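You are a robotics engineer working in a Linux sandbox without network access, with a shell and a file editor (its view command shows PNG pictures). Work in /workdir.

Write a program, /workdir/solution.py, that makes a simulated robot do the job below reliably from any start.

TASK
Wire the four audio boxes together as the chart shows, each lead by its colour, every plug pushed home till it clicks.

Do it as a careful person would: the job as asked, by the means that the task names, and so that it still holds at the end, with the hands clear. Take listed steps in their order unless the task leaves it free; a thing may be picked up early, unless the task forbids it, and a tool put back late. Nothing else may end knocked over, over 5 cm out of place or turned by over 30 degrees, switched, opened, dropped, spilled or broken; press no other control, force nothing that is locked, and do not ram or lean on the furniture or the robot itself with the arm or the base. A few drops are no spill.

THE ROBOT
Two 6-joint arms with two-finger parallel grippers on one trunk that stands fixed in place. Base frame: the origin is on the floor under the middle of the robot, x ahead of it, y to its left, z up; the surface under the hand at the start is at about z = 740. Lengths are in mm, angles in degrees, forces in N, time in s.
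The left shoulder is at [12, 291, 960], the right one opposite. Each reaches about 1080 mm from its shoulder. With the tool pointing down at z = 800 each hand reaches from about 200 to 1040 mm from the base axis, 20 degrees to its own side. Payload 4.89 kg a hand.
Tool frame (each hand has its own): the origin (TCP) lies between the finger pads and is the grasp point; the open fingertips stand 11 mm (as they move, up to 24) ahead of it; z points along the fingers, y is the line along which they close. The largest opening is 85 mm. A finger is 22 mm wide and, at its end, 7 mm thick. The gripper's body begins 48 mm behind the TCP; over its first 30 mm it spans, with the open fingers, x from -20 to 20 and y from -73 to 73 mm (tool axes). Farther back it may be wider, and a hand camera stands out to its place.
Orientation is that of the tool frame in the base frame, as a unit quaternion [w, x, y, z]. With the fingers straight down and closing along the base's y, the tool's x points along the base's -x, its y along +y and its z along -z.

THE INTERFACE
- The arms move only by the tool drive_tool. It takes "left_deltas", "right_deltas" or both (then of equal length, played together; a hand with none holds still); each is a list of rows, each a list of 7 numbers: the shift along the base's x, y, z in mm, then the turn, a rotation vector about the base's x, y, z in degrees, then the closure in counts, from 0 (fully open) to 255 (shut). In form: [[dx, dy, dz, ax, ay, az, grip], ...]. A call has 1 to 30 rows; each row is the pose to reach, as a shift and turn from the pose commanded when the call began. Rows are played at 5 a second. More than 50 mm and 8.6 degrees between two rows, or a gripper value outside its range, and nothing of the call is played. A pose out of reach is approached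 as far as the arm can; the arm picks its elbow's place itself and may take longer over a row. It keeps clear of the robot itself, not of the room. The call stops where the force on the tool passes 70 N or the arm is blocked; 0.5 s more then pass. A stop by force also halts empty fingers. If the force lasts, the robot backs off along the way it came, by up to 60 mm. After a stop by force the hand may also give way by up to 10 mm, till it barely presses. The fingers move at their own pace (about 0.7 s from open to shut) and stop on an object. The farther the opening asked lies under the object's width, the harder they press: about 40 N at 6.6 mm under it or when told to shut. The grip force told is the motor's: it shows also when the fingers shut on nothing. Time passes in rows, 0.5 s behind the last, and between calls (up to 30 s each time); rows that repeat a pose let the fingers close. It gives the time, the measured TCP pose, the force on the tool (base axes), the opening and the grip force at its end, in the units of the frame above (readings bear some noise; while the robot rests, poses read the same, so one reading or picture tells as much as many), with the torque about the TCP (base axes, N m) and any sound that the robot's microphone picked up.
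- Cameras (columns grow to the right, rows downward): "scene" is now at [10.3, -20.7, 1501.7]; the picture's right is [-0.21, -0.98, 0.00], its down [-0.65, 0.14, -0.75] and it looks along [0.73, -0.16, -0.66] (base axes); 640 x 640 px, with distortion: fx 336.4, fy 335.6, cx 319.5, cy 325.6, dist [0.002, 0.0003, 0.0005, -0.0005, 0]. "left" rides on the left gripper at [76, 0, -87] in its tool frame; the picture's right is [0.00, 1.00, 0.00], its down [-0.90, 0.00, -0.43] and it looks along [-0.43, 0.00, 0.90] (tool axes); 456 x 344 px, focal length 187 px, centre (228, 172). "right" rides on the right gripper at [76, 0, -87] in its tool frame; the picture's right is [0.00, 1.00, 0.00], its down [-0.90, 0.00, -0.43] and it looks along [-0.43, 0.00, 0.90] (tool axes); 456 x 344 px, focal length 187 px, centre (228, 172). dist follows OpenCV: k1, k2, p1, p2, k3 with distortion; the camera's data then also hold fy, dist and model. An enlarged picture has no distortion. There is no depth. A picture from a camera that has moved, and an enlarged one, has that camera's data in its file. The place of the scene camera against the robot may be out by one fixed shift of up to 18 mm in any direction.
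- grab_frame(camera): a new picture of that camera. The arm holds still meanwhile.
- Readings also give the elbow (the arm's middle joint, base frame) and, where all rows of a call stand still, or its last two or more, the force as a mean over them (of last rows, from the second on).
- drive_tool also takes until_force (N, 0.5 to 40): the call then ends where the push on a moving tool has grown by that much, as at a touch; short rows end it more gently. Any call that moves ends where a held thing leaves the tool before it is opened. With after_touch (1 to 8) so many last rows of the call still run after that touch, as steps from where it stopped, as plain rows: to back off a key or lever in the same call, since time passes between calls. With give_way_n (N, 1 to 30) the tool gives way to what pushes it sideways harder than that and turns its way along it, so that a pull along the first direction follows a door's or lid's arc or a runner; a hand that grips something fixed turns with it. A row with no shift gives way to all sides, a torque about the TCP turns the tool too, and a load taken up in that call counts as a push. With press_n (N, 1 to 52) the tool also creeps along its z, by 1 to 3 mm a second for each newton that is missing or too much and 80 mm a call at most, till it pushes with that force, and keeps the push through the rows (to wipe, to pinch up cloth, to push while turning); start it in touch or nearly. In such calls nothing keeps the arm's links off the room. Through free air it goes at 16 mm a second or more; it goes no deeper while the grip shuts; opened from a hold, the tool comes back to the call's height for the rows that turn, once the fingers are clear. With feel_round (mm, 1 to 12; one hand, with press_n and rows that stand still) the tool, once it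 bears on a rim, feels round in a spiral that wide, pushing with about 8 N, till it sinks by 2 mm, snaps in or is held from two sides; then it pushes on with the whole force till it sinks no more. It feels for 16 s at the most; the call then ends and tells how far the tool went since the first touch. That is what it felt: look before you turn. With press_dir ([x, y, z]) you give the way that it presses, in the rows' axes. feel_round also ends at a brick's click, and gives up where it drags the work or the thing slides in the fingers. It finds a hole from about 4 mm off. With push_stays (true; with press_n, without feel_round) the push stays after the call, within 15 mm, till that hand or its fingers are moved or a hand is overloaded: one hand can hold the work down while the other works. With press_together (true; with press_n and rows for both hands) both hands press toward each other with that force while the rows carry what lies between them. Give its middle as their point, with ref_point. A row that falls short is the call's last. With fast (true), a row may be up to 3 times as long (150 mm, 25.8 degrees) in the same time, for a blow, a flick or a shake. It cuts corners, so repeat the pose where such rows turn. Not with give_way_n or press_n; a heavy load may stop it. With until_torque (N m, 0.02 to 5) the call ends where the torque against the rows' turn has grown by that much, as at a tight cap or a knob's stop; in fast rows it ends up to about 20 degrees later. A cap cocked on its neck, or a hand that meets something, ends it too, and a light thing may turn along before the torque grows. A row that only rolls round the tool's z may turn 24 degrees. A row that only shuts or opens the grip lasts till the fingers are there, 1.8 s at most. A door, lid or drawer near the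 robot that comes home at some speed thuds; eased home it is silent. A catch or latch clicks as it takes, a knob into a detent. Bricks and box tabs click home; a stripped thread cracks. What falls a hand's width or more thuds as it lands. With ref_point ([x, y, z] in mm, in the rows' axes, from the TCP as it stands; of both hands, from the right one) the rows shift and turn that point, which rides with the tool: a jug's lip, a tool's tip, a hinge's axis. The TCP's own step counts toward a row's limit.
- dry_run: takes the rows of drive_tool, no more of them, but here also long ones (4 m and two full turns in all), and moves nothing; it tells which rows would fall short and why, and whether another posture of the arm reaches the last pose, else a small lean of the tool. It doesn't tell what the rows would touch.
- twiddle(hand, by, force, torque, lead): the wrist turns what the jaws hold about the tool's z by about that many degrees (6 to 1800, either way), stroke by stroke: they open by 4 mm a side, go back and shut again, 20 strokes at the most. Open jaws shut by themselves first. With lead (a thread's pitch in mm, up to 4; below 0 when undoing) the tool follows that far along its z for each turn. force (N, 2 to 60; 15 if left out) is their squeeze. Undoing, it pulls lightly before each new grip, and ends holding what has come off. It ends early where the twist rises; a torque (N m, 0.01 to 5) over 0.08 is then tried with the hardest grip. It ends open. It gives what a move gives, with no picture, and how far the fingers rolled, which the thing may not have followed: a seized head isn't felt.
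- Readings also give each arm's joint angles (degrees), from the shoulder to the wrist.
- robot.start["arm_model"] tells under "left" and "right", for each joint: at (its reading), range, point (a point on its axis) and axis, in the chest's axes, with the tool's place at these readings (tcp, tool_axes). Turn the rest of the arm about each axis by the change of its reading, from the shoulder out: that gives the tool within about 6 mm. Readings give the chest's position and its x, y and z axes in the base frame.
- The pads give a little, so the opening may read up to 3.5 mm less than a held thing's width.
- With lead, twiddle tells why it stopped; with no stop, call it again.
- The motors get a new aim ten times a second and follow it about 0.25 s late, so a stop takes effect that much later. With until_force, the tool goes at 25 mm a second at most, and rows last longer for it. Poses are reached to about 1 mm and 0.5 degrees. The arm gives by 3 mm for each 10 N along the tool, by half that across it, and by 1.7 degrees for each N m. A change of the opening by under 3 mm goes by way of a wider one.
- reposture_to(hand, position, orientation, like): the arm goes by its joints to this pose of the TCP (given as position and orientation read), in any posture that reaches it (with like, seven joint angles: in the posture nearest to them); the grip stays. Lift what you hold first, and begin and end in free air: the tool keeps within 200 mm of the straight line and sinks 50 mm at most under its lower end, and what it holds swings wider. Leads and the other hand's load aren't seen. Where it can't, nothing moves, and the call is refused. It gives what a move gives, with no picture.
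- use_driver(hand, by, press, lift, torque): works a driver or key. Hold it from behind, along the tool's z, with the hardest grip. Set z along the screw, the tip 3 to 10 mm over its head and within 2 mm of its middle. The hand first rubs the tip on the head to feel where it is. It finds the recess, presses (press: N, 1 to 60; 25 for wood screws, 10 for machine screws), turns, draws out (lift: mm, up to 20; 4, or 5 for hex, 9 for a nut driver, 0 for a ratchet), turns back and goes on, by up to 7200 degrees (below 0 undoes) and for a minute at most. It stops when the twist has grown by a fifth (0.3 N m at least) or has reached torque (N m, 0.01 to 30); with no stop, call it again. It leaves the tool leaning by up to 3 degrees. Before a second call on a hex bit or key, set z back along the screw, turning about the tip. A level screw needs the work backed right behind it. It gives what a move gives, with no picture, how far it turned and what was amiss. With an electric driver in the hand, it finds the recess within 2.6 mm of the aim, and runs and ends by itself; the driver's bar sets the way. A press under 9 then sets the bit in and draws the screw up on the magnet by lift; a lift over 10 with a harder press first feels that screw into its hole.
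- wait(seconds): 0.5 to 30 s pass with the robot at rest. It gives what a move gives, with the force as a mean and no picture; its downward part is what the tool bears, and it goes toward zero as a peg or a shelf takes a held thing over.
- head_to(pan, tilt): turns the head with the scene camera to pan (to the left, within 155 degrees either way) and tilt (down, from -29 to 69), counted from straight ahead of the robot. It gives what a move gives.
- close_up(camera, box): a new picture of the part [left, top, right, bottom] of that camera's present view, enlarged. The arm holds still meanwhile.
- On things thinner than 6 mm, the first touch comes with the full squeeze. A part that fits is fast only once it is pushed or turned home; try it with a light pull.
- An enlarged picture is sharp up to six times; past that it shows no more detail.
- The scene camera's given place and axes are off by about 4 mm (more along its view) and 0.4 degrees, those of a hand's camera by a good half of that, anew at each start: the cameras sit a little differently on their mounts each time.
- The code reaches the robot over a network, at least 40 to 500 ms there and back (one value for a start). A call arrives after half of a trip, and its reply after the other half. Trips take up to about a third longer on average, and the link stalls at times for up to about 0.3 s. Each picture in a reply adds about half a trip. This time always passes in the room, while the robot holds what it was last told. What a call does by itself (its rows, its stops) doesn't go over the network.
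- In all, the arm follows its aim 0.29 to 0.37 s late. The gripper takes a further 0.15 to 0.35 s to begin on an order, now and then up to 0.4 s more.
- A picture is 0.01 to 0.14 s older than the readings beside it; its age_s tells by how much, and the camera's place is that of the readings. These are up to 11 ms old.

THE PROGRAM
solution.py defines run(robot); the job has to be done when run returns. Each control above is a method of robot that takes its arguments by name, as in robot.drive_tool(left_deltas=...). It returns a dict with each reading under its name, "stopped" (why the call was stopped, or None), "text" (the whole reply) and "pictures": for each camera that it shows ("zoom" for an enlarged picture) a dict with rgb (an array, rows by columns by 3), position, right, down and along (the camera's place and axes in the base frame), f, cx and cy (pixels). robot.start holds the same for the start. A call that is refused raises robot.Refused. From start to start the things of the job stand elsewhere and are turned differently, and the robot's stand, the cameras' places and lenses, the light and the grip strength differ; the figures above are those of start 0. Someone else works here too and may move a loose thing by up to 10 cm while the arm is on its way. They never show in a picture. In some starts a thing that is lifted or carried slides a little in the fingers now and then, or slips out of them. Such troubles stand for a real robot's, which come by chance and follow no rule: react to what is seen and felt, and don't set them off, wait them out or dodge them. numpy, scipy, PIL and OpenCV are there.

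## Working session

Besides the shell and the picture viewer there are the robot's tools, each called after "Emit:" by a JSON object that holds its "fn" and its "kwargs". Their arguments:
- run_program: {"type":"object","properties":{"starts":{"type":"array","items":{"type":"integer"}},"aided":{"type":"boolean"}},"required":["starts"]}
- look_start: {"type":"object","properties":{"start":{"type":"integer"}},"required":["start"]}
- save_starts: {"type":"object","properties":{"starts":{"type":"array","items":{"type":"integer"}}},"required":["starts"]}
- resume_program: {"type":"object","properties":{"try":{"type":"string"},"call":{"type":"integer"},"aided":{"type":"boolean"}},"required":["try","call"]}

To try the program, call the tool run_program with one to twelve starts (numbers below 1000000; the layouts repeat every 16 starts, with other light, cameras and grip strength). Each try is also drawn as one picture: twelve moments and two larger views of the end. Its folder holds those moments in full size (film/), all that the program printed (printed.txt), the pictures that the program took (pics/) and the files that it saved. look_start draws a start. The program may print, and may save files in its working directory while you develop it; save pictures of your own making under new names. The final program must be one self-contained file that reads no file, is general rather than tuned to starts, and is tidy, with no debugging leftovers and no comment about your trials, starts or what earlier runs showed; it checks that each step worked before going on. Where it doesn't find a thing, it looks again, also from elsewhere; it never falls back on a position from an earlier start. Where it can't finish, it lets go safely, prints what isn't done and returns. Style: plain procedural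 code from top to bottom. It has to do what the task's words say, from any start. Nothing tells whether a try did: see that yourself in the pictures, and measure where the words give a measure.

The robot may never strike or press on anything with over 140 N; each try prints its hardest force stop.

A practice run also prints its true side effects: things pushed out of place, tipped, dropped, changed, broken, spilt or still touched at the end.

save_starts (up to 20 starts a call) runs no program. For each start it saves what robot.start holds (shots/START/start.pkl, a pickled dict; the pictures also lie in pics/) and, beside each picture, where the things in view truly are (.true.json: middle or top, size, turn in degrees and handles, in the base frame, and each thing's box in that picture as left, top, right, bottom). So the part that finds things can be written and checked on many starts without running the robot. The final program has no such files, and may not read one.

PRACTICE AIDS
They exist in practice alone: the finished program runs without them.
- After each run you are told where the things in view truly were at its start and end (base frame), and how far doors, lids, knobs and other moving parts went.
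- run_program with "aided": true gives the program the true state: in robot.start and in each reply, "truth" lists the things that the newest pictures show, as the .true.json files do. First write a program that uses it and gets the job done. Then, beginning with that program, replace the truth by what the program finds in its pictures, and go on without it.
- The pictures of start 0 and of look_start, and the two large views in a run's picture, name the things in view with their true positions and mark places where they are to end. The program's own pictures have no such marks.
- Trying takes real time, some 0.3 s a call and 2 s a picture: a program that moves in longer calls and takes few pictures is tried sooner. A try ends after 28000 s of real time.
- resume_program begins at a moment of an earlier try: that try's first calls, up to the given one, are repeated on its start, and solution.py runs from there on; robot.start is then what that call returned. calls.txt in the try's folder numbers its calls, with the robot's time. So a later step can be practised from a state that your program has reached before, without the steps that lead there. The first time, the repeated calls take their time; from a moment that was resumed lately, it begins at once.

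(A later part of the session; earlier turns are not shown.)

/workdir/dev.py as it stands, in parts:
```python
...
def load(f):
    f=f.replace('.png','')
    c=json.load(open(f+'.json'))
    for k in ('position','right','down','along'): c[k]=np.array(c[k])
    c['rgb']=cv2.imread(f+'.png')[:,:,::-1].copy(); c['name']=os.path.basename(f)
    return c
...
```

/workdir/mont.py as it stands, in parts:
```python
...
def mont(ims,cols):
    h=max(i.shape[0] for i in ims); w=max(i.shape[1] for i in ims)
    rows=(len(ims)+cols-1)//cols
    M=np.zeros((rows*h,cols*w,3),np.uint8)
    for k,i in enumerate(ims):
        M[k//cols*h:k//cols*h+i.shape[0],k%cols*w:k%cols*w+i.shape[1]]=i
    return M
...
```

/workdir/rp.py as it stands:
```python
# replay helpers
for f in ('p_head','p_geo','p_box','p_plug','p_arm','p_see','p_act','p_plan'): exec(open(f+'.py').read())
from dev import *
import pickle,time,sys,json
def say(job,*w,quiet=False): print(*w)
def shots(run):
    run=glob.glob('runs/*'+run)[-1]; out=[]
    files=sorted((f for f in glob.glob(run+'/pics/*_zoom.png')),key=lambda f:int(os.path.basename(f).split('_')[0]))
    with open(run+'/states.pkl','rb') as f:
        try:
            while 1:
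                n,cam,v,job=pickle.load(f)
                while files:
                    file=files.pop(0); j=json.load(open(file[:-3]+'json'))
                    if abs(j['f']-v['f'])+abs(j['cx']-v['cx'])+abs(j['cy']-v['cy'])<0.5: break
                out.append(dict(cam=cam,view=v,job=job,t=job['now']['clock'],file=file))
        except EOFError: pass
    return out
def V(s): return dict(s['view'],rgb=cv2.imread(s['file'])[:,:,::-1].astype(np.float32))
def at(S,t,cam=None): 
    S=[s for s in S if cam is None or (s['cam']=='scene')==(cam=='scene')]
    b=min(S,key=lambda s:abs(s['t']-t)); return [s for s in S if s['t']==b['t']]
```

View /workdir/runs/037_start266/film.png

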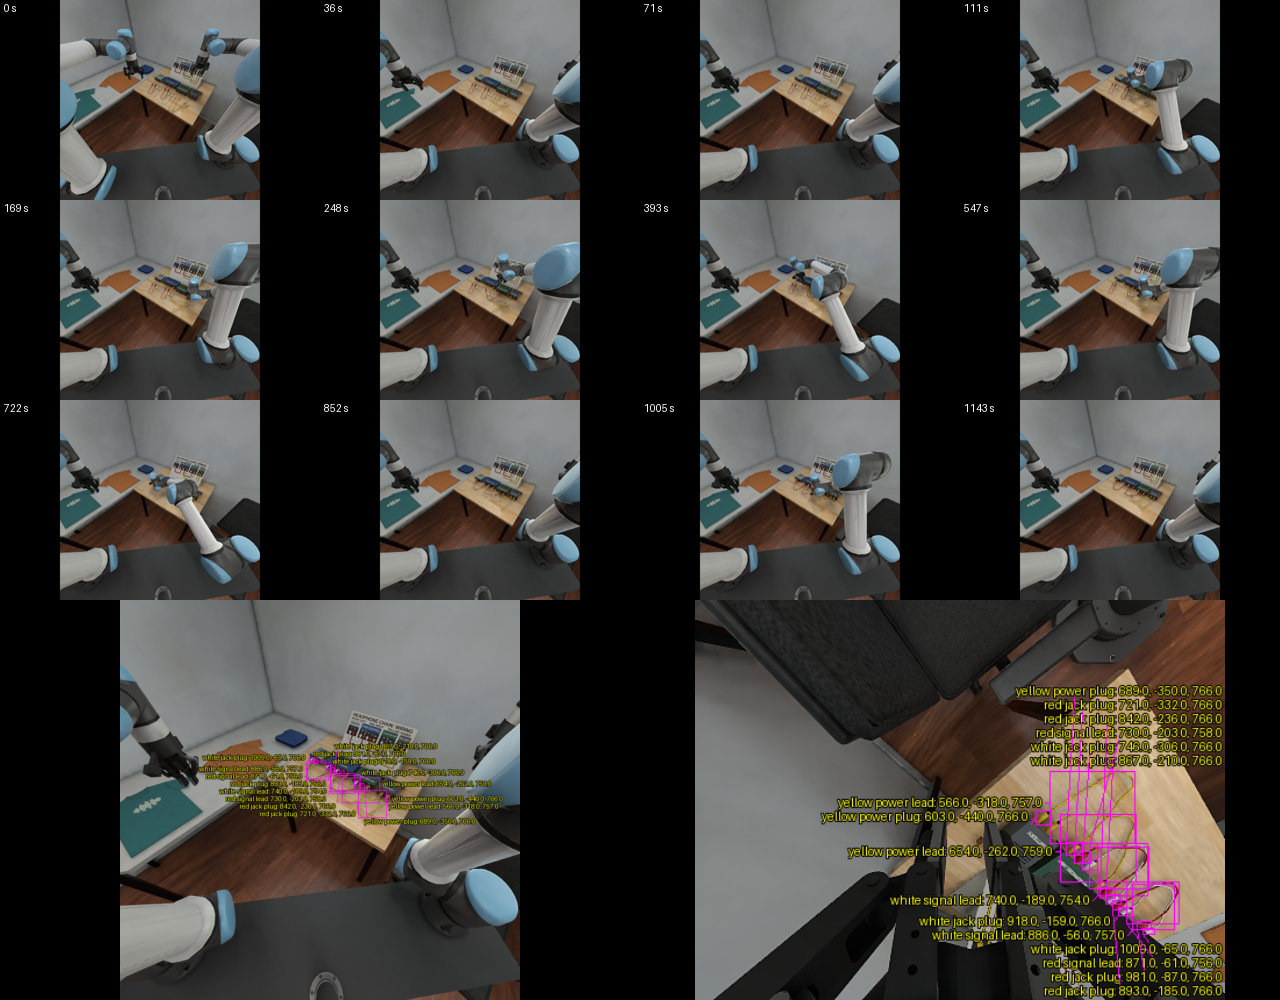

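```bash
cd /workdir && ls runs/037_start266 runs/037_start266/film | head -60; ls runs/037_start266/pics | wc -l; cat runs/037_start266/printed.txt; head -20 runs/037_start266/calls.txt | cut -c1-300; ls runs | tail -40
```

```text
runs/037_start266:
calls.txt
film
film.png
pics
printed.txt
solution.py

runs/037_start266/film:
00_0s.png
01_36s.png
02_71s.png
03_111s.png
04_169s.png
05_248s.png
06_393s.png
07_547s.png
08_722s.png
09_852s.png
10_1005s.png
11_1143s.png
314
All twelve plugs have clicked and are seen home.
1 2.2 s drive_tool
2 4.7 s drive_tool
3 5.1 s grab_frame
4 5.8 s close_up
5 6.5 s close_up
6 7.2 s close_up
7 7.9 s close_up
8 8.6 s dry_run
9 13.0 s drive_tool
10 13.4 s close_up
11 14.1 s close_up
12 14.8 s dry_run
13 17.0 s drive_tool
14 17.5 s close_up
15 18.1 s close_up
16 18.8 s dry_run
17 21.0 s drive_tool
18 21.5 s close_up
19 22.1 s close_up
20 22.9 s dry_run
032_start131
032_start133
033_start129
034_start129
035_start134
035_start135
035_start136
035_start137
035_start138
035_start139
035_start140
035_start141
035_start142
035_start143
035_start144
035_start145
036_start155
036_start161
036_start171
036_start177
036_start187
036_start193
036_start203
036_start209
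036_start219
036_start225
036_start235
036_start241
037_start256
037_start257
037_start258
037_start259
037_start260
037_start261
037_start262
037_start263
037_start264
037_start265
037_start266
037_start267
```

```bash
cd /workdir && sed -n 1000,1450p solution.py
```

```text
def best_grip(job, others, plug, pitch):
    """Where along a plug, how wide and how high to grip it so as to catch nothing else, with the cost of that.
    A finger may pass tight along one flank and tread down a cord there. others is a picture without the plug."""
    radius, left, grips = PLUGS[plug["colour"]]["radius"], heading(yaw_of(plug["axis"]) + 90), []

    def beside(side, along, near, far):
        strip = dict(plug, at=plug["at"] + side * (radius + (near + far) / 2) * left)
        return clutter(job, others, strip, along, (0.25, (far - near) / 2))

    lying_on = clutter(job, others, plug, (-13, 14), (0, radius - 1))
    lying_on += min(beside(side, (-13, 14), 1, 4) for side in (1, -1)) / 2
    for along, gaps in itertools.product((0, -3, 2, -5), ((5, 5), (3.2, 3.2), (0.7, 3.5), (3.5, 0.7))):
        caught = trodden = 0.0
        for side, gap in zip((1, -1), gaps):
            edge = gap + 1 if gap > 1 else 0.0
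            caught += beside(side, (along - 14, along + 12), -1, edge)
            trodden += beside(side, (along - 14, along + 2), edge, gap + 8) * (0.25 if gap > 1 else 0.1)
        opening, aside = 2 * radius + sum(gaps), (gaps[0] - gaps[1]) / 2 * left
        room = room_for_hand(job, *grip_pose(job, dict(plug, at=plug["at"] + aside), pitch, along), opening)
        cost = 4 * lying_on + caught + trodden + 15 * max(-room, 0) + 0.4 * abs(along) + 0.4 * (5 - min(gaps)) ** 2
        grips.append({"cost": cost, "along": along, "aside": aside, "opening": opening, "raised": 1.5 * (trodden > 2)})
    return min(grips, key=lambda grip: grip["cost"])


def inspect_plug(job, hand, plug, pitch):
    """Brings the hand's camera over a plug and measures it. Gives the plug and the picture, or None."""
    waypoints = [overhead(job, hand, plug["at"])]
    for _ in range(3):
        drive(job, hand, waypoints + [hover_pose(plug, max(pitch, 22))], opening=24, rest=2)
        waypoints = []
        view, yaw = look(job, hand, plug["at"], 2.2), yaw_of(plug["axis"])
        near = np.r_[plug["at"][:2], job["table"] + PLUGS[plug["colour"]]["radius"]]
        found = best_plug(view, plug["colour"], near, 8, yaw + np.arange(-30, 31, 7.5))
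        if found["score"] < 1.4:
            other = best_plug(view, plug["colour"], near, 24, yaw + np.arange(0, 360, 10))
            found = other if other["score"] > found["score"] + 0.25 and is_loose(job, view, other) else found
        fitted = fit_plug(view, found, np.array([3, 3, 1.5, 8, 4]))
        found = fitted if fitted["fit"] > 0.45 else dict(found, fit=0.0)
        if found["score"] < (0.9 if found["fit"] else 1.15):
            return None
        if found["at"][2] < near[2] + 1.5:
            sight = found["at"] - view["p"]
            found["at"] = view["p"] + sight * (near[2] - view["p"][2]) / sight[2]
            found["axis"] = heading(yaw_of(found["axis"]))
        if np.linalg.norm(found["at"] - plug["at"]) < 12 and abs(wrap(yaw_of(found["axis"]) - yaw)) < 18:
            return found, view
        plug = found
    return None


def lower_hand(job, hand, place, axes, opening):
    """Takes the open fingers down along their own line, the last part slowly. Gives how far short they stay."""
    back = -axes[:, 2]
    drive(job, hand, [(place + 85 * back, axes), (place + 35 * back, axes), (place + 16 * back, axes, 12)],
          opening=opening)
    drive(job, hand, [(place + 6 * back, axes), (place, axes, 2.1)], step=4, until_force=5)
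    return (pose_of(job, hand)[0] - place) @ back


def holds_plug(job, hand, colour):
    return -2.6 < job["now"][hand + "_grip_width"] - 2 * PLUGS[colour]["radius"] < 0.4


def measure_held(job, hand, held):
    """Measures how the plug lies in the fingers now. Gives None where it isn't seen there."""
    place, axes = pose_of(job, hand)
    guess = dict(held, at=place + axes @ held["at"], axis=axes @ held["axis"])
    view, fits = look(job, hand, guess["at"], 4), []
    for ahead, up, tilt in itertools.product((0, -6, 6), (0, -4, 4), (0, -16, 16)):
        other = dict(guess, at=guess["at"] + ahead * guess["axis"] + up * UP,
                     axis=unit(guess["axis"] + np.tan(np.radians(tilt)) * UP))
        plug = fit_plug(view, other, np.array([3, 0.7, 3, 3, 10]), held=True)
        moved = np.linalg.norm(plug["at"] - guess["at"]) + 20 * np.linalg.norm(plug["axis"] - guess["axis"])
        fits.append((plug["fit"] - 0.025 * moved, plug))
        if fits[-1][0] > 0.7:
            break
    best = held_as(max(fits, key=lambda fit: fit[0])[1], place, axes)
    return best if best["fit"] > 0.45 else None


def pick_up(job, hand, plug, others, pitch, grip):
    """Grips a measured plug, draws its pin out from under any cord and lifts it.
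    Gives how it is held, or None with the hand empty."""
    radius, pin = PLUGS[plug["colour"]]["radius"], PLUGS[plug["colour"]]["pin"]
    place, axes = grip_pose(job, dict(plug, at=plug["at"] + grip["aside"]), pitch, grip["along"], grip["raised"])
    arrived = lower_hand(job, hand, place, axes, grip["opening"]) < 2.5
    if arrived:
        set_fingers(job, hand, 2 * radius - 3.2)
        if job["now"][hand + "_grip_width"] < 2 * radius + 1:
            set_fingers(job, hand, 0)
    if holds_plug(job, hand, plug["colour"]):
        place, axes = pose_of(job, hand)
        held = held_as(plug, place, axes)
        held["at"][1] = 0.0
        covered = clutter(job, others, plug, (BODY_FRONT - 6, BODY_FRONT + pin + 3), (0, 11)) > 12
        nudge(job, hand, 3 * UP, rest=0)
        for back in (pin + 14 if covered else 8, pin + 30):
            if not ease_to(job, hand, place + 3 * UP - back * heading(yaw_of(plug["axis"]))):
                slacken(job, hand, 0.0)
            low = pose_of(job, hand)[0]
            if ease_to(job, hand, low + (75 if covered else 45) * UP):
                if holds_plug(job, hand, plug["colour"]):
                    return held
                break
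            drive(job, hand, [(low, axes)], step=10)
    let_go(job, hand, grip["opening"])
    return None


def carry(job, hand, place, axes):
    """Carries a plug over the other leads, clear of the boxes, and down to a pose. Tells whether it got there
    without a snag."""
    here, level = pose_of(job, hand)
    waypoints = [(place, axes)]
    if np.linalg.norm((place - here)[:2]) > 15:
        top, way = max(here[2], place[2], job["table"] + 73), heading(row_yaw(job))
        fronts = [socket_pose(job, socket)[0] for pair in WIRING for socket in pair]
        clear = max(distance_out(job, front) for front in fronts) + 70
        start, end = (np.r_[spot[:2], top] - way * max(clear - distance_out(job, spot), 0) for spot in (here, place))
        waypoints = [(start, level), (end, axes), (np.r_[place[:2], top], axes)] + waypoints
    return drive(job, hand, waypoints, step=20, rest=2, until_force=SNAG)


def lay_down(job, hand, held, spot):
    """Lays the held plug on the table, at a spot if it gets there, and lets go. Gives where it was left."""
    place, axes = pose_holding(held, spot["at"] + UP, heading(yaw_of(spot["axis"])), 0)
    carry(job, hand, place + 12 * UP, axes)
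    drive(job, hand, [(np.r_[pose_of(job, hand)[0][:2], place[2]], axes)], step=2.5, until_force=4)
    place, axes = pose_of(job, hand)
    let_go(job, hand)
    return place + axes @ held["at"]


def follow_cord(job, view, plug, length):
    """Points of a plug's own cord, 4 mm apart, from its tail on."""
    own = COLOURS.index(plug["colour"])
    points = [np.r_[(plug["at"] + PLUG_TAIL * plug["axis"])[:2], job["table"] + 5]]
    yaw, bends = yaw_of(-plug["axis"]), np.arange(-14, 14.1, 3.5)
    while 4 * len(points) < length:
        ways = np.array([heading(yaw + bend) for bend in bends])
        paints = paints_at(view, points[-1] + ways[:, None] * np.array([4, 7, 10, 13])[:, None]).mean(1)
        yaw += bends[np.argmax(paints[:, own] + 0.3 * paints[:, :3].sum(1) - np.abs(bends) / 200)]
        points.append(points[-1] + 4 * heading(yaw))
    return np.array(points)


def tethers_at(job, view, piece):
    """The tails of seated plugs whose cords would be pinched along with this piece of a loose lead."""
    tails = []
    for pair in WIRING:
        loop = loop_of(job, pair)
        if job["seated"].issuperset(pair) and np.linalg.norm(loop - piece["at"], axis=1).min() < 45 \
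                and clutter(job, view, piece, (-14, 13), (0, 13), [COLOURS.index(colour_of(pair[0]))]) > 20:
            tails.append(min(loop[[0, -1]], key=lambda tail: np.linalg.norm(tail - piece["at"])))
    return tails


def futile_pulls(job, plug):
    """The earlier pulls that left a plug about where it was."""
    return [pull for pull in job["pulls"] if np.linalg.norm(pull["lay"] - plug["at"]) < 15]


def pinches_for(job, hand, view, plug, cord, unseen):
    """Spots at which a plug's pin, strain relief or cord can be pinched, the clearest first.
    unseen tells for each point of the cord how little of it shows."""
    ahead = max(BODY_FRONT + PLUGS[plug["colour"]]["pin"] - 12, 29)
    pieces = [(part, cost, dict(plug, at=plug["at"] + along * plug["axis"]))
              for part, cost, along in (("pin", 15, ahead), ("relief", 0, PLUG_TAIL - 3.5))]
    pieces += [("cord", k * (1 + 12 * unseen[k] ** 2), dict(plug, at=cord[k], axis=unit(cord[k - 2] - cord[k + 2])))
               for k in range(4, len(cord) - 2, 3)]
    pinches = []
    for part, cost, piece in pieces:
        poses = []
        for way, pitch in itertools.product((piece["axis"], -piece["axis"]), (10, 28)):
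            place, axes = grip_pose(job, {"at": np.r_[piece["at"][:2], job["table"]], "axis": way}, pitch)
            longest = max(stretch(job, hand, place - back * axes[:, 2], axes) for back in (0, 85))
            poses.append((abs(wrap(yaw_of(way) - row_yaw(job))) / 30 + (pitch - 10) / 3 + 5 * max(longest - 790, 0)
                          + 30 * max(3 - room_for_hand(job, place, axes, 15), 0), place, axes))
        awkward, place, axes = min(poses, key=lambda pose: pose[0])
        cost += awkward + sum(clutter(job, view, piece, (-14, 13), (0, width)) for width in (8, 15))
        cost += sum(80 for pull in futile_pulls(job, plug) if np.linalg.norm(pull["piece"]["at"] - piece["at"]) < 10)
        pinches.append({"part": part, "cost": cost, "piece": piece, "place": place, "axes": axes,
                        "tethers": tethers_at(job, view, piece)})
    return sorted(pinches, key=lambda pinch: pinch["cost"])


def pulls_for(job, view, plug, pinch, springs_back):
    """Shifts of a pinched plug, along the table or in a hop, each with the cost of what it meets.
    springs_back is the share of a shift along the plug that its own cord undoes."""
    covered = clutter(job, view, plug, (PLUG_TAIL, BODY_FRONT + PLUGS[plug["colour"]]["pin"]), (0, 9))
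    follows, pulls = ramp(np.linalg.norm(pinch["piece"]["at"] - plug["at"]), 115, 33), []
    for length, aside in itertools.product((38, 56, 78, 105), range(-150, 151, 30)):
        way = heading(yaw_of(-plug["axis"]) + aside)
        along = way @ pinch["piece"]["axis"]
        kept = length * (along * (1 - springs_back) * plug["axis"] + follows * (way - along * pinch["piece"]["axis"]))
        moved, sprung = (dict(plug, at=plug["at"] + share * kept) for share in (1.0, 0.7))
        out, right = distance_out(job, moved["at"]), distance_right(job, moved["at"])
        cost = pinch["cost"] + 0.2 * length + abs(aside) / 8
        cost += sum(50 * max(way @ unit(pull["shift"]), 0) for pull in futile_pulls(job, plug))
        cost += 2 * max(out - 200, 45 - out, -250 - right, right - 400, 0)
        cost += 30 * max(3 - min(room_for_hand(job, pinch["place"] + share * length * way, pinch["axes"], 15)
                                 for share in (0.5, 1.0)), 0)
        for slack in (pinch["piece"]["at"] - tail for tail in pinch["tethers"]):
            cost += 10 * max(np.linalg.norm(slack + length * way) - 1.12 * np.linalg.norm(slack) - 5, 0)
        for lying, weight in ((moved, 1.0), (sprung, 0.4)):
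            cost += weight * clutter(job, view, lying, (-18, 30), (0, 11))
            cost += weight * clutter(job, view, lying, (-18, 18), (0, 20)) / 2
        swept = 1.2 * clutter(job, view, dict(pinch["piece"], axis=way), (8, length + 12), (0, 11))
        breadth = 7 + 14 * abs(np.sin(np.radians(aside)))
        swept += 0.6 * clutter(job, view, dict(plug, axis=way), (8, length), (0, breadth))
        pulls.append(dict(pinch, cost=cost + swept, shift=length * way, hop=0, lay=plug["at"], moved=moved))
        if pinch["part"] != "cord":
            pulls.append(dict(pulls[-1], cost=cost + 30 + 1.5 * covered, hop=24))
    return pulls


def choose_pull(job, hand, view, plug, socket):
    """The pinch and pull that best leave a plug clear of other things and within reach for its socket."""
    cord = follow_cord(job, view, plug, 130)
    unseen = 1 - ndimage.uniform_filter1d(paints_at(view, cord)[:, COLOURS.index(plug["colour"])], 5)
    view = without(view, plug, cord)
    springs_back = sum(0.8 * ramp(np.linalg.norm(seated_plug(job, end)["at"] - plug["at"]), 160, 90)
                       for end in wiring_of(socket) if end in job["seated"])
    pulls = [pull for pinch in pinches_for(job, hand, view, plug, cord, unseen)[:5]
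             for pull in pulls_for(job, view, plug, pinch, springs_back)]
    middle, way = socket_pose(job, socket)
    best = {"cost": np.inf}
    for pull in sorted(pulls, key=lambda pull: pull["cost"])[:60]:
        if pull["cost"] < best["cost"]:
            plans = carry_plans(job, pull["moved"], socket)
            astray = np.linalg.norm(pull["moved"]["at"] - middle + 120 * way)
            pull["cost"] += 8 * plans[0]["cost"] if plans else 100 + astray
            best = min(best, pull, key=lambda pull: pull["cost"])
    return best


def look_for_pull(job, hand, plug, socket):
    """Looks at a plug and its cord from above, and gives the best pull for it."""
    ahead = heading(row_yaw(job))
    behind = {"at": plug["at"] - 35 * (plug["axis"] + ahead), "axis": ahead}
    poses = [hover_pose(behind, pitch, 200) for pitch in (22, 35)]
    place, axes = poses[stretch(job, hand, *poses[0]) > 780]
    parked = np.linalg.norm(pose_of(job, hand)[0] - PARKED[hand]) < 30
    way_there = [overhead(job, hand, place)] if parked else []
    drive(job, hand, way_there + [within_reach(job, hand, place, axes)], opening=24, rest=2)
    return choose_pull(job, hand, look(job, hand, behind["at"], 1.25), plug, socket)


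def draw_out(job, hand, pull):
    """Pinches the cord or pin of a plug that can't be gripped where it lies, and draws it to a better place."""
    job["pulls"].append(pull)
    place, axes, opening = pull["place"] - 1.2 * UP, pull["axes"], 13 if pull["part"] == "cord" else 15
    short = lower_hand(job, hand, place, axes, opening)
    if short > 2.5 and room_for_hand(job, place, axes, opening + 14) > -2:
        nudge(job, hand, -15 * axes[:, 2], step=8)
        short = lower_hand(job, hand, place, axes, opening + 14)
    if short < 5:
        set_fingers(job, hand, 0)
        nudge(job, hand, 3 * UP, rest=0)
        low, hop = pose_of(job, hand)[0], pull["hop"] * UP
        ease_to(job, hand, low + hop, low + hop + pull["shift"])
        if pull["hop"]:
            ease_to(job, hand, np.r_[pose_of(job, hand)[0][:2], low[2]])
    let_go(job, hand, np.clip(job["now"][hand + "_grip_width"] + 8, 14, 24))


def push_home(job, hand, way, limit, travel=45):
    """Pushes on in short steps, giving way to side forces, till the force passes a limit, the travel is used up
    or the plug clicks; then the last bit to the socket's bottom. Tells whether it clicked."""
    start = pose_of(job, hand)[0]
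    for _ in range(25):
        force = np.array(job["now"][hand + "_force"])
        if job["clicked"] or -force @ way > limit or (pose_of(job, hand)[0] - start) @ way > travel:
            break
        aside = force - (force @ way) * way
        give = np.clip(aside / 8, -1, 1) * (np.linalg.norm(aside) > 3)
        if not nudge(job, hand, (3.5 if -force @ way < 12 else 2.0) * way + give, step=1.8, rest=0):
            break
    if job["clicked"]:
        nudge(job, hand, 2.2 * way, step=1.2)
    return job["clicked"]


def aim_at(job, hand, held, socket, roll):
    """Brings the held plug's tip close before a socket and measures the box and the plug anew.
    Gives how the plug is held, or None where it snags, or where it or the box isn't seen."""
    name, tip = socket[0], BODY_FRONT + PLUGS[held["colour"]]["pin"]

    def bring(offset):
        middle, way = socket_pose(job, socket)
        place = middle - tip * way + turn(UP, yaw_of(way)) @ offset
        return carry(job, hand, *pose_holding(held, place, way, roll)) and holds_plug(job, hand, held["colour"])

    def measure_box(zoom, searches, needed=None):
        view = look(job, hand, socket_pose(job, socket)[0], zoom)
        found = locate_box(job, view, name, job["boxes"][name], searches, needed)
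        if found:
            job["boxes"][name] = found[0]
        return bool(found)

    if not bring([-14, 0, 3]):
        return None
    if not measure_box(2, ((0, 0), (5, 1)), 0.3):
        inward = -1 if socket == wiring_of(socket)[0] else 1
        if not (bring([-40, 55 * inward, 35]) and measure_box(1.3, ((8, 3), (30, 12))) and bring([-14, 0, 3])):
            return None
    return measure_held(job, hand, held)


def insert(job, hand, mouth, axes, way, pin):
    """Pushes the held plug in from the pose at which its tip meets the socket, feeling round for the hole
    where it is stopped. Tells whether it clicked."""
    drive(job, hand, [(mouth - 7 * way, axes)], step=5)
    job["clicked"] = False
    if drive(job, hand, [(mouth - 3 * way, axes), (mouth + 3 * way, axes, 1.6)], step=2.2, until_force=8) and pin > 15:
        nudge(job, hand, (pin - 12) * way, step=2.5, until_force=11)
    if not push_home(job, hand, way, 17):
        nudge(job, hand, np.array(job["now"][hand + "_force"]) / 5, rest=0)
        nudge(job, hand, np.zeros(3), press_n=15, feel_round=5, press_dir=way.tolist())
        push_home(job, hand, way, 25)
    return job["clicked"]


def plug_in(job, hand, gripped, socket, roll):
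    """Puts the held plug into a socket till it clicks. Tells whether the plug was left in the socket."""
    pin = PLUGS[gripped["colour"]]["pin"]
    for _ in range(3):
        held = aim_at(job, hand, gripped, socket, roll)
        if held is None:
            return False
        middle, way = socket_pose(job, socket)
        mouth, axes = pose_holding(held, middle - (BODY_FRONT + pin) * way, way, roll)
        if not 4 < np.degrees(np.arcsin(axes[:, 2] @ way)) < 45:
            return False
        insert(job, hand, mouth, axes, way, pin)
        for regrip in (True, True, False):
            force = np.array(job["now"][hand + "_force"])
            nudge(job, hand, force / 7, rest=0)
            if job["clicked"]:
                job["seated"].add(socket)
            elif nudge(job, hand, -(pin + 12) * way, step=2.5, until_force=4):
                break
            if job["clicked"] or not regrip:
                let_go(job, hand)
                return True
            set_fingers(job, hand, 21)
            nudge(job, hand, -3 * way)
            set_fingers(job, hand, 0)
            push_home(job, hand, way, 25)
    return False


def grip_seated(job, socket):
    """Looks closely at the plug in a socket and grips it. Gives the hand and the measured plug, or None with
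    the hands empty. A socket that is seen empty is noted as such."""
    name, home = socket[0], seated_plug(job, socket)
    way, plan = home["axis"], reachable_plan(job, home, socket)
    if not plan:
        return None
    hand = plan["hand"]
    drive(job, hand, [overhead(job, hand, home["at"]), within_reach(job, hand, *hover_pose(home, 22))],
          opening=24, rest=2)
    view = look(job, hand, home["at"], 2.2)
    plug = best_plug(view, home["colour"], home["at"] - 10 * way, 14, yaw_of(way) + np.arange(-12, 13, 6))
    plug = fit_plug(view, plug, np.array([3, 3, 0.3, 8, 1]))
    if plug["score"] < 0.9 or plug["fit"] < 0.4:
        found = locate_box(job, view, name, job["boxes"][name], ((0, 0), (8, 3)), 0.6)
        if found and found[1][socket[1]] > 0.7:
            job["seated"].remove(socket)
        return None
    held = held_as(plug, *grip_pose(job, plug, plan["pitch"], -2))
    place, axes = pose_holding(held, plug["at"], plug["axis"], plan["roll"])
    if lower_hand(job, hand, place, axes, 2 * PLUGS[plug["colour"]]["radius"] + 9) < 2.5:
        set_fingers(job, hand, 0)
    if holds_plug(job, hand, plug["colour"]):
        return hand, plug
    let_go(job, hand)
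    return None


def press_again(job, socket):
    """Pushes a plug that was not seen home in once more. Tells whether it is home then."""
    gripped, home = grip_seated(job, socket), seated_plug(job, socket)
    if gripped:
        hand, plug = gripped
        job["clicked"] = False
        push_home(job, hand, home["axis"], 17, max((home["at"] - plug["at"]) @ home["axis"], 0) + 3)
        nudge(job, hand, np.array(job["now"][hand + "_force"]) / 7, rest=0)
        let_go(job, hand)
    return bool(gripped)


def pull_out(job, hand, socket):
    """Draws the gripped plug out of its socket, or pushes it home again where it sticks. Tells whether it came."""
    way, start = socket_pose(job, socket)[1], pose_of(job, hand)[0]
    nudge(job, hand, -(PLUGS[colour_of(socket)]["pin"] + 11) * way, step=2, rest=2, until_force=22)
    if job["now"][hand + "_force"] @ way < 4:
        return True
    job["clicked"] = False
    push_home(job, hand, way, 17, (start - pose_of(job, hand)[0]) @ way)
    return False


# ---------------------------------------------------------------- the order of the work

def wiring_of(socket):
    return next(pair for pair in WIRING if socket in pair)


def twin_of(pair):
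    """The other pair of sockets of the same colour."""
    return next(other for other in WIRING if other != pair and colour_of(other[0]) == colour_of(pair[0]))


def traced_plugs(job, view, ends, colour):
    """The loose plugs that may lie at the ends of a followed cord."""
    return [plug for plug in plugs_at_ends(view, ends, colour, job["table"])
            if is_loose(job, view, plug) and distance_out(job, plug["at"]) > 10]


def pair_cost(job, view, one, others):
    """For each of the other plugs, how unlikely it is to be on the same lead as this one."""
    ends = cord_ends(view, one, job["table"])
    return [end_cost(view, ends, other, job["table"]) + min(4 * np.linalg.norm(one["axis"] - other["axis"]), 2)
            + min(abs(np.linalg.norm(one["at"] - other["at"]) - 44) / 8, 4) for other in others]


def leads_among(job, view, plugs):
    """Sorts loose plugs of one colour into leads, from left to right, each with its left plug first.
    For a plug that is left alone, its cord is followed to find the other one."""
    if len(plugs) < 3:
        leads = [plugs] if plugs else []
    else:
        costs = np.array([pair_cost(job, view, plug, plugs) for plug in plugs])
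        order = min(itertools.permutations(range(len(plugs))),
                    key=lambda o: sum(costs[a, b] + costs[b, a] for a, b in zip(o[::2], o[1::2])))
        leads = [[plugs[k] for k in order[first:first + 2]] for first in (0, 2)]
    for lead in leads:
        if len(lead) == 1:
            traced = traced_plugs(job, view, cord_ends(view, lead[0], job["table"]), lead[0]["colour"])
            lead += [plug for plug in traced[:1] if plug["score"] > 0.8
                     and all(np.linalg.norm(plug["at"] - other["at"]) > 11 for other in plugs)]
    leads = [sorted(lead, key=lambda plug: distance_right(job, plug["at"])) for lead in leads]
    return sorted(leads, key=lambda lead: np.mean([distance_right(job, plug["at"]) for plug in lead]))


def other_end(job, view, plugs, socket):
    """The likeliest loose plug for the other end of the lead in this socket, or None where that end seems hidden.
    The plugs that are left over have to fit the other lead of the colour."""
    start = seated_plug(job, socket)
```

```bash
cd /workdir && ls runs/037_start266/pics | head -40; cat runs/037_start266/pics/$(ls runs/037_start266/pics | grep json | sed -n 30p); cat mont.py; cat top.py | head -50
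```

```text
000_left.json
000_left.png
000_right.json
000_right.png
000_scene.json
000_scene.png
003_scene.json
003_scene.png
004_zoom.json
004_zoom.png
005_zoom.json
005_zoom.png
006_zoom.json
006_zoom.png
007_zoom.json
007_zoom.png
011_zoom.json
011_zoom.png
012_zoom.json
012_zoom.png
015_zoom.json
015_zoom.png
016_zoom.json
016_zoom.png
020_zoom.json
020_zoom.png
021_zoom.json
021_zoom.png
025_zoom.json
025_zoom.png
026_zoom.json
026_zoom.png
029_zoom.json
029_zoom.png
030_zoom.json
030_zoom.png
033_zoom.json
033_zoom.png
034_zoom.json
034_zoom.png
{"position": [745.2, -146.1, 859.7], "right": [0.9654, 0.2605, 0.0009], "down": [0.1075, -0.4014, 0.9096], "along": [0.2374, -0.8781, -0.4156], "f": 374.8, "cx": 350.0, "cy": 204.0, "age_s": 0.034}import cv2,numpy as np,sys
def mont(ims,cols):
    h=max(i.shape[0] for i in ims); w=max(i.shape[1] for i in ims)
    rows=(len(ims)+cols-1)//cols
    M=np.zeros((rows*h,cols*w,3),np.uint8)
    for k,i in enumerate(ims):
        M[k//cols*h:k//cols*h+i.shape[0],k%cols*w:k%cols*w+i.shape[1]]=i
    return M
if __name__=='__main__':
    out=sys.argv[1]; cols=int(sys.argv[2]); sc=float(sys.argv[3])
    cv2.imwrite(out,mont([cv2.resize(cv2.imread(f),None,fx=sc,fy=sc,interpolation=cv2.INTER_AREA if sc<1 else cv2.INTER_CUBIC) for f in sys.argv[4:]],cols))
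# top.py RUN:t,t ... top-down survey pictures
import sys,cv2,numpy as np,glob
from rp import *
from mont import mont
ims=[]
for arg in sys.argv[1:]:
    run,ts=arg.split(':'); S=shots(run); S=[s for s in S if s['cam']=='scene' and 'scene' in s['job']['mounts']]
    for t in map(int,ts.split(',')):
        L=at(S,t,'scene')[:4]
        job=dict(L[0]['job']); g=row_point(job,*np.meshgrid(np.arange(-300,440,1/1.2),np.arange(-40,250,1/1.2)))+4*UP
        im=np.zeros(g.shape,np.float32)
        for s in L:
            v=V(s); m=in_view(v,g,2); im[m]=sample(v,g[m])
        im=np.ascontiguousarray(im[:,:,::-1]).astype(np.uint8); cv2.putText(im,f"{run[-3:]} {L[0]['t']:.0f}",(4,340),0,.7,(255,0,255),2); ims.append(im)
cv2.imwrite('v/a.png',mont(ims,2))
```

```bash
cd /workdir && sed -n 1450,1856p solution.py
```

```text
    start = seated_plug(job, socket)
    colour, ends = start["colour"], cord_ends(view, start, job["table"])
    seen = [plug for plug in plugs if plug["colour"] == colour]
    others = [seated_plug(job, other) for other in job["seated"] - {socket} if colour_of(other) == colour]
    bystanders = [plug for plug in job["bystanders"][wiring_of(socket)] if plug["colour"] == colour and not others]
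    own, rival = (job["last seen"].get(pair) for pair in (wiring_of(socket), twin_of(wiring_of(socket))))

    def left_over_doubt(rest):
        lead = others + rest
        link = 0 if len(others) == 2 else 20 if len(lead) < 2 else min(pair_cost(job, view, lead[0], lead[1:2])[0], 20)
        return link + sum(25 * ramp(plug["score"], 1.1, 1.9) for plug in lead[2:])

    options = [(50 if len(others) == 2 else 25 + left_over_doubt(seen), None)]
    for plug in seen + traced_plugs(job, view, ends, colour):
        stayed = min((np.linalg.norm(plug["at"] - other["at"]) for other in bystanders), default=99)
        doubt = end_cost(view, ends, plug, job["table"]) + 12 * (2 - plug["score"]) + 12 * ramp(stayed, 25, 4)
        doubt += left_over_doubt([other for other in seen if np.linalg.norm(other["at"] - plug["at"]) > 11])
        if len(others) == 1 and own is not None and rival is not None:
            doubt += np.clip((np.linalg.norm(plug["at"] - own) - np.linalg.norm(plug["at"] - rival)) / 2, -10, 25)
        if np.linalg.norm(plug["at"] - start["at"]) < PLUGS[colour]["cord"] + 50:
            options.append((doubt, plug))
    return min(options, key=lambda option: option[0])[1]


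def keep_track(job, plugs, plug, socket):
    """Notes where the loose ends of this plug's lead and of the other begun lead of its colour lie."""
    pair = wiring_of(socket)
    rest = [other for other in plugs
            if other["colour"] == plug["colour"] and np.linalg.norm(other["at"] - plug["at"]) > 11]
    if job["seated"].intersection(pair):
        job["last seen"][pair] = plug["at"]
        if len(job["seated"].intersection(twin_of(pair))) == len(rest) == 1:
            job["last seen"][twin_of(pair)] = rest[0]["at"]


def loop_between(first, last):
    """Points along the loop that a lead makes between its two plugs."""
    ends = [plug["at"] + PLUG_TAIL * plug["axis"] for plug in (first, last)]
    t = np.linspace(0, 1, 50)[:, None]
    for bulge in range(40, 260, 8):
        loop = ((1 - t) ** 3 * ends[0] + 3 * t * (1 - t) ** 2 * (ends[0] - bulge * first["axis"])
                + 3 * t ** 2 * (1 - t) * (ends[1] - bulge * last["axis"]) + t ** 3 * ends[1])
        if np.linalg.norm(np.diff(loop, axis=0), axis=1).sum() > PLUGS[first["colour"]]["cord"]:
            break
    return loop


def loop_of(job, pair):
    return loop_between(*(seated_plug(job, socket) for socket in pair))


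def nearness(loop, place, width):
    """1 for a place that lies on a loop, fading over the width."""
    return np.exp(-(np.linalg.norm((loop - place)[:, :2], axis=1).min() / width) ** 2)


def landings_of(job, plug, pair, end):
    """Places where a plug may come to lie once the other plug of its lead is in the socket at this end of the pair.
    It about keeps its place along the row, as far as the cord lets it, and is pushed toward the boxes."""
    first, inward = distance_right(job, socket_pose(job, pair[end])[0]), 1 - 2 * end
    apart, out = inward * (distance_right(job, plug["at"]) - first), distance_out(job, plug["at"])
    near = ramp(abs(apart), 110, 60)
    apart, out = np.clip(apart + 20 * near, -150, 185), out - 11 + near * (14 - 0.35 * out)
    return [row_point(job, first + inward * (apart + aside), max(out - ahead, 30))
            for aside, ahead in ((0, 0), (13, 28), (-13, -8))]


def under_seated(job, socket, place):
    """How much a plug in this socket is in the way of gripping one that lies at a place (0 to 3)."""
    middle, way = socket_pose(job, socket)
    return 3 * np.exp(-((place - middle) @ np.cross(UP, way) / 28) ** 2) * ramp((middle - place) @ way, 95, 55)


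def in_the_way(job, pair, places):
    """How much the finished lead of a pair of sockets is in the way of gripping a plug, as a mean over its places."""
    loop = loop_of(job, pair)
    return np.mean([1.5 * nearness(loop, place, 20) + sum(under_seated(job, socket, place) for socket in pair)
                    for place in places])


def start_costs(job, view, pair, lead, plugs):
    """For beginning a lead at either end: the cost of that as things lie, and what each other lead adds once
    it is finished."""
    costs, added = np.zeros(2), {other: np.zeros(2) for other in WIRING if other != pair}
    for end in (0, 1):
        plug, landings = lead[-end], landings_of(job, lead[end - 1], pair, end)
        costs[end] = min(clutter(job, view, plug, (-14, 12), (9.5, 18)) / 40, 2.0) + job["troubles"][pair[end]]
        costs[end] += np.mean([under_seated(job, pair[end], place) for place in landings]) / 2 + 2.0 * (len(lead) < 2)
        costs[end] += sum(ramp(np.linalg.norm(other["at"] - landings, axis=1), 35, 15).mean() for other in plugs
                          if all(other is not own for own in lead))
        for lying, socket in ((plug, pair[end]), (dict(lead[end - 1], at=landings[0] + 7 * UP), pair[1 - end])):
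            costs[end] += min([plan["cost"] / 6 for plan in carry_plans(job, lying, socket)[:1]] + [2.0])
        for other in added:
            added[other][end] = in_the_way(job, other, [plug["at"]]) + in_the_way(job, other, landings)
    return costs + sum(added[other] for other in added if other[0] in job["seated"]), added


def lies_over(job, view, upper, lower):
    """Whether one lead lies on top of another where their cords first cross, counted from the plugs."""
    crossings = [(np.inf, False)]
    for plugs in itertools.product(upper, lower):
        cords = [follow_cord(job, view, plug, PLUGS[plug["colour"]]["cord"] / 2) for plug in plugs]
        shown = [ndimage.minimum_filter1d(paints_at(view, cord)[:, COLOURS.index(plug["colour"])], 3)
                 for plug, cord in zip(plugs, cords)]
        for i, j in np.argwhere(np.linalg.norm(cords[0][:, None] - cords[1], axis=2) < 3):
            if min(i, j) > 1 and abs(shown[0][i] - shown[1][j]) > 0.45:
                crossings.append((i + j, shown[0][i] > shown[1][j]))
    return min(crossings)[1]


def top_leads(job, view, leads):
    """The leads that lie across one that belongs to another part of the row, and may be looped through it."""
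    spans = {pair: [distance_right(job, socket_pose(job, socket)[0]) for socket in pair] for pair in leads}
    return [upper for upper, lower in itertools.permutations(leads, 2)
            if (spans[upper][0] > spans[lower][1] or spans[upper][1] < spans[lower][0])
            and lies_over(job, view, leads[upper], leads[lower])]


def begun_leads(job):
    """For each lead that has one plug in, the filled socket and the empty one."""
    return [(pair[end], pair[1 - end]) for pair in WIRING for end in (0, 1)
            if pair[end] in job["seated"] and pair[1 - end] not in job["seated"]]


def next_end(job, view, plugs, begun):
    """The plug and socket that finish one of these begun leads, or None where no such plug is seen."""
    for filled, empty in begun:
        plug = other_end(job, view, plugs, filled)
        if plug:
            return plug, empty
    return None


def next_lead(job, view, plugs):
    """The plug and socket with which to begin a new lead, or None where none is seen.
    A lead that lies across another comes first; else they are taken in the order in which they get least in
    each other's way."""
    leads = {}
    for colour in COLOURS:
        pairs = [pair for pair in WIRING if colour_of(pair[0]) == colour and job["seated"].isdisjoint(pair)]
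        found = leads_among(job, view, [plug for plug in plugs if plug["colour"] == colour])
        if any(colour_of(filled) == colour for filled, _ in begun_leads(job)):
            found = [lead for lead in found if len(lead) == 2 and pair_cost(job, view, lead[0], lead[1:])[0] < 15]
        if len(found) == 1:
            pairs.sort(key=lambda pair: np.linalg.norm(loop_of(job, pair).mean(0) - found[0][0]["at"]))
        leads.update(zip(pairs, found))
    if not leads:
        return None
    costs = {pair: start_costs(job, view, pair, lead, plugs) for pair, lead in leads.items()}

    def order_cost(order):
        return sum((costs[pair][0] + sum(costs[pair][1][earlier] for earlier in order[:k])).min() * (1.0 if k else 1.3)
                   for k, pair in enumerate(order))

    firsts = ([] if job["seated"] else top_leads(job, view, leads)) or leads
    pair = min((order for order in itertools.permutations(leads) if order[0] in firsts), key=order_cost)[0]
    end = int(costs[pair][0].argmin())
    job["bystanders"][pair] = [plug for other in leads if other != pair for plug in leads[other]]
    return leads[pair][-end], pair[end]


def look_from_hand(job):
    """Looks the table over with the hands' cameras, for plugs that the head camera misses."""
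    views = []
    for right in (-170, -40, 90, 220, 350):
        spot = {"at": row_point(job, right, 70), "axis": heading(row_yaw(job))}
        hand = nearest_hand(job, spot["at"])
        park(job)
        drive(job, hand, [overhead(job, hand, spot["at"]), within_reach(job, hand, *hover_pose(spot, 22, 235))], rest=2)
        views.append(look(job, hand, spot["at"], 1.6))
    return [plug for view in views for plug in loose_plugs(job, view)]


def next_step(job, view, plugs):
    """The plug and socket to do next, or None. A begun lead is finished first, and a plug that was laid aside
    comes after the one that it made room for. A plug that can't be found even from close by is left for later."""
    begun = begun_leads(job)
    first = [ends for ends in begun if ends[1] not in job["waiting"]] or begun
    step = next_end(job, view, plugs, first) if begun else next_lead(job, view, plugs)
    if step and step[0]["score"] >= 1.0:
        return step
    plugs = likeliest(job, plugs + look_from_hand(job))
    park(job)
    return next_end(job, view, plugs, first + [ends for ends in begun if ends not in first]) \
        or next_lead(job, view, plugs)


def mixed_up(job, view, plugs, socket):
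    """Checks the finished lead of an empty socket's colour, before the last lead of that colour is begun.
    Gives one of its sockets where each of their cords runs to a loose plug instead of to the other, else None."""
    colour, pair = colour_of(socket), twin_of(wiring_of(socket))
    four = [seated_plug(job, end) for end in pair] + [plug for plug in plugs if plug["colour"] == colour]
    if not job["seated"].issuperset(pair) or len(four) < 4:
        return None
    costs = np.array([[end_cost(view, ends, plug, job["table"]) for plug in four]
                      for ends in (cord_ends(view, plug, job["table"]) for plug in four)])
    costs = (costs + costs.T) / 2
    if costs[0, 1] + costs[2, 3] < min(costs[0, 2] + costs[1, 3], costs[0, 3] + costs[1, 2]) + 8:
        return None
    return min(pair[::-1], key=job["unplugged"].count)


def blocker_of(job, view, plug, socket):
    """The socket whose seated plug, with its cord, is most in the way of the second plug of a lead, or None.
    The more pulls have been futile, the farther away it may be."""
    options, width = [(1.0, None)], min(35 + 15 * len(futile_pulls(job, plug)), 110)
    for pair in WIRING:
        if job["seated"].issuperset(pair) and job["seated"].intersection(wiring_of(socket)):
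            loop, own = loop_of(job, pair), COLOURS.index(colour_of(pair[0]))
            beside = clutter(job, view, plug, (-35, 25), (8, 24), [own]) / 120
            for end, half in zip(pair, (loop[:18], loop[-18:])):
                blocking = under_seated(job, end, plug["at"]) + (1 + beside) * nearness(half, plug["at"], width)
                options.append((blocking / 2.5 ** job["unplugged"].count(end), end))
    return max(options, key=lambda option: option[0])[1]


def resting_spot(job, view, hand, blocker, plug):
    """Where to lay the plug from the socket blocker, clear of a loose plug that is to be gripped first."""
    pair = wiring_of(blocker)
    fixed, side = seated_plug(job, pair[blocker == pair[0]]), -1 if blocker == pair[0] else 1
    colour, spots = fixed["colour"], []
    leads = [other for other in WIRING if other != pair and job["seated"].intersection(other)]
    for apart, out in itertools.product(range(60, 191, 13), range(70, 146, 15)):
        place = row_point(job, distance_right(job, fixed["at"]) + side * apart, out) + PLUGS[colour]["radius"] * UP
        spot = {"colour": colour, "at": place, "axis": heading(row_yaw(job) - side * (0.3 * apart - 5))}
        cost = sum(clutter(job, view, spot, (-25, 45), (0, 22), [layer]) / (300 if other == colour else 100)
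                   for layer, other in enumerate(COLOURS))
        cost += sum(in_the_way(job, other, [place]) for other in leads) + abs(out - 95) / 60
        cost += 6 * nearness(np.vstack([loop_between(fixed, spot), place, place + 35 * spot["axis"]]), plug["at"], 42)
        spots.append((cost, spot))
    for cost, spot in sorted(spots, key=lambda option: option[0])[:20]:
        if any(plan["hand"] == hand and plan["cost"] < 6 for plan in carry_plans(job, spot, blocker)):
            return spot
    return None


def take_out(job, view, socket, plug):
    """Takes the plug out of a socket and lays it aside, clear of a loose plug. Tells whether it came out."""
    plan = reachable_plan(job, seated_plug(job, socket), socket)
    spot = plan and resting_spot(job, view, plan["hand"], socket, plug)
    job["unplugged"].append(socket)
    if not spot:
        return False
    park(job)
    gripped = grip_seated(job, socket)
    if not gripped:
        return False
    hand, held = gripped[0], held_as(gripped[1], *pose_of(job, gripped[0]))
    if not pull_out(job, hand, socket):
        let_go(job, hand)
        return False
    job["seated"].remove(socket)
    ease_to(job, hand, pose_of(job, hand)[0] - 45 * socket_pose(job, socket)[1] + 12 * UP)
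    job["last seen"][wiring_of(socket)] = lay_down(job, hand, held, spot)
    return True


def free_plug(job, view, hand, plug, socket, may_grip=False):
    """Draws a plug clear where that promises well. Else, unless a grip may be tried as it lies, takes out a seated
    plug that is in its way. Tells whether it did either."""
    pull = look_for_pull(job, hand, plug, socket)
    poor = pull["cost"] > max(200 - 40 * len(futile_pulls(job, plug)) - 15 * job["troubles"][socket], 50)
    if poor and may_grip:
        return False
    blocker = poor and blocker_of(job, view, plug, socket)
    if blocker:
        job["bystanders"][wiring_of(blocker)] = loose_plugs(job, view)
        if take_out(job, view, blocker, plug):
            job["waiting"] = job["waiting"] - {socket} | {blocker}
    else:
        draw_out(job, hand, pull)
    return True


def work_on(job, view, plug, socket):
    """One go at a plug: plugs it in, or first gets it clear of other things or within reach."""
    plan = reachable_plan(job, plug, socket)
    troubles = job["troubles"][socket]
    seen = plan and inspect_plug(job, plan["hand"], plug, plan["pitch"])
    if not seen:
        if not plan or troubles % 3 == 2:
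            park(job)
            free_plug(job, view, nearest_hand(job, plug["at"]), plug, socket)
        return
    hand, pitch = plan["hand"], plan["pitch"]
    plug, close = seen
    others = without(close, plug, follow_cord(job, close, plug, 50))
    grip = best_grip(job, others, plug, pitch)
    if job["fumbled"] or grip["cost"] > min(18 + 9 * troubles, 60):
        may_grip, job["fumbled"] = grip["cost"] < 32 and not job["fumbled"], False
        if free_plug(job, view, hand, plug, socket, may_grip):
            return
    held = pick_up(job, hand, plug, others, pitch, grip)
    if not held or not plug_in(job, hand, held, socket, plan["roll"]):
        job["fumbled"] = grip["cost"] > 8 or troubles > 0
        if held and holds_plug(job, hand, plug["colour"]):
            lay_down(job, hand, held, plug)
        elif held:
            let_go(job, hand)


def get_ready(job):
    """Finds the boxes and lines the cameras up on their sockets. Gives the reason where that fails."""
    park(job)
    if not find_boxes(job):
        return "the row of boxes was not found"
    for hand in 2 * list(PARKED):
        if hand not in job["mounts"] or "scene" not in job["mounts"]:
            measured = calibrate_hand(job, hand)
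            park(job)
            if measured and "scene" not in job["mounts"]:
                calibrate_head(job, measured)
    return None if "scene" in job["mounts"] else "the cameras could not be lined up on the sockets"


def wire_boxes(job):
    """Does the job as far as it can, and gives the reason where it has to stop early."""
    searches = checks = 0
    for _ in range(70):
        view, plugs = survey(job)
        if job["caught"]:
            return "a hand is caught in a lead"
        if len(job["seated"]) == 2 * len(WIRING):
            if not job["doubtful"] or checks == 4:
                return None
            checks += 1
            for socket in sorted(job["doubtful"]):
                if not job["caught"] and press_again(job, socket):
                    job["pressed"].add(socket)
                park(job)
            continue
        step = next_step(job, view, plugs)
        if step is None:
            searches += 1
            if searches == 3:
                return "a plug was not found"
            continue
        plug, socket = step
        if job["troubles"][socket] > 15:
            return "a plug could not be put in"
        wrong = mixed_up(job, view, plugs, socket)
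        if wrong:
            if job["unplugged"].count(wrong) == 3:
                return "two leads of one colour are mixed up"
            take_out(job, view, wrong, plug)
            job["bystanders"][wiring_of(wrong)] = []
            continue
        keep_track(job, plugs, plug, socket)
        work_on(job, view, plug, socket)
        job["waiting"] -= job["seated"]
        job["troubles"][socket] += socket not in job["seated"]
        job["pressed"].clear()
    return "too many goes failed"


def empty_hands(job):
    """Lowers whatever a hand still holds until it touches, and lets go."""
    for hand in PARKED:
        if job["grip"][hand] == 255:
            ease_to(job, hand, np.r_[pose_of(job, hand)[0][:2], job["table"] + 30])
            let_go(job, hand)


def socket_names(sockets):
    return ", ".join(f"{name} socket {number + 1}" for name, number in sorted(sockets))


def run(robot):
    job = {
        "robot": robot,
        "now": robot.start,                      # the latest readings
        "grip": {hand: 0 for hand in PARKED},    # the closure that each hand is told to keep
        "caught": set(),                         # hands that can't be got out of a lead
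        "lenses": {},                            # by camera: its data,
        "mounts": {},                            # its error on its mount
        "casts": {},                             # and its colour cast
        "table": TABLE_HEIGHT,
        "boxes": {},                             # by name: the middle of its front and the heading into it
        "seated": set(),                         # sockets in which a plug has clicked
        "doubtful": set(),                       # those of them whose plug isn't seen home
        "pressed": set(),                        # those of them whose plug was pushed home once more
        "waiting": set(),                        # sockets whose plug is laid aside to make room
        "unplugged": [],                         # a socket for each time that its plug was to come out again
        "troubles": {socket: 0 for pair in WIRING for socket in pair},    # goes that left a socket empty
        "bystanders": {},                        # by lead: where the other loose plugs lay when it was begun
        "last seen": {},                         # by begun lead: where its loose plug lay
        "pulls": [],                             # the pulls made to get plugs clear
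        "clicked": False,                        # whether the present push has clicked
        "fumbled": False,                        # whether the last grip failed, so that a pull comes next
    }
    for hand in PARKED:
        place, axes = pose_of(job, hand)
        lens = as_view(robot.start["pictures"][hand])
        job["lenses"][hand] = dict(lens, p=(lens["p"] - place) @ axes, R=axes.T @ lens["R"])
    try:
        reason = get_ready(job) or wire_boxes(job)
    except robot.Refused as refusal:
        reason = f"a call was refused ({refusal})"
        empty_hands(job)
    park(job)
    empty = set(job["troubles"]) - job["seated"]
    if empty:
        print(f"Not finished, as {reason}. No plug has clicked home in: {socket_names(empty)}.")
    elif job["doubtful"]:
        print(f"All plugs have clicked, but none is seen home now in: {socket_names(job['doubtful'])}.")
    else:
        print("All twelve plugs have clicked and are seen home.")
```

```bash
cd /workdir && cat > sv.py <<'E'
# sv.py RUNDIR [last] : the program's wide survey pictures
import sys,glob,json,cv2,numpy as np
from mont import mont
def surveys(run):
    out=[]
    for j in sorted(glob.glob(f'runs/{run}/pics/*_zoom.json'),key=lambda s:int(s.split('/')[-1].split('_')[0])):
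        d=json.load(open(j))
        if d['position'][2]>1400 and 880<d['f']<1010: out.append(j[:-5]+'.png')
    return out
if __name__=='__main__':
    ims=[]
    for f in surveys(sys.argv[1]):
        im=cv2.imread(f)[120:480,100:640]; cv2.putText(im,f.split('/')[-1][:3],(4,350),0,.7,(255,0,255),2); ims.append(cv2.resize(im,None,fx=.75,fy=.75,interpolation=cv2.INTER_AREA))
    print(len(ims)); cv2.imwrite('v/a.png',mont(ims,4))
E
python sv.py 037_start266
```

```text
0Traceback (most recent call last):
  File "/workdir/sv.py", line 14, in <module>
    print(len(ims)); cv2.imwrite('v/a.png',mont(ims,4))
                                           ~~~~^^^^^^^
  File "/workdir/mont.py", line 3, in mont
    h=max(i.shape[0] for i in ims); w=max(i.shape[1] for i in ims)
ValueError: max() iterable argument is empty
```

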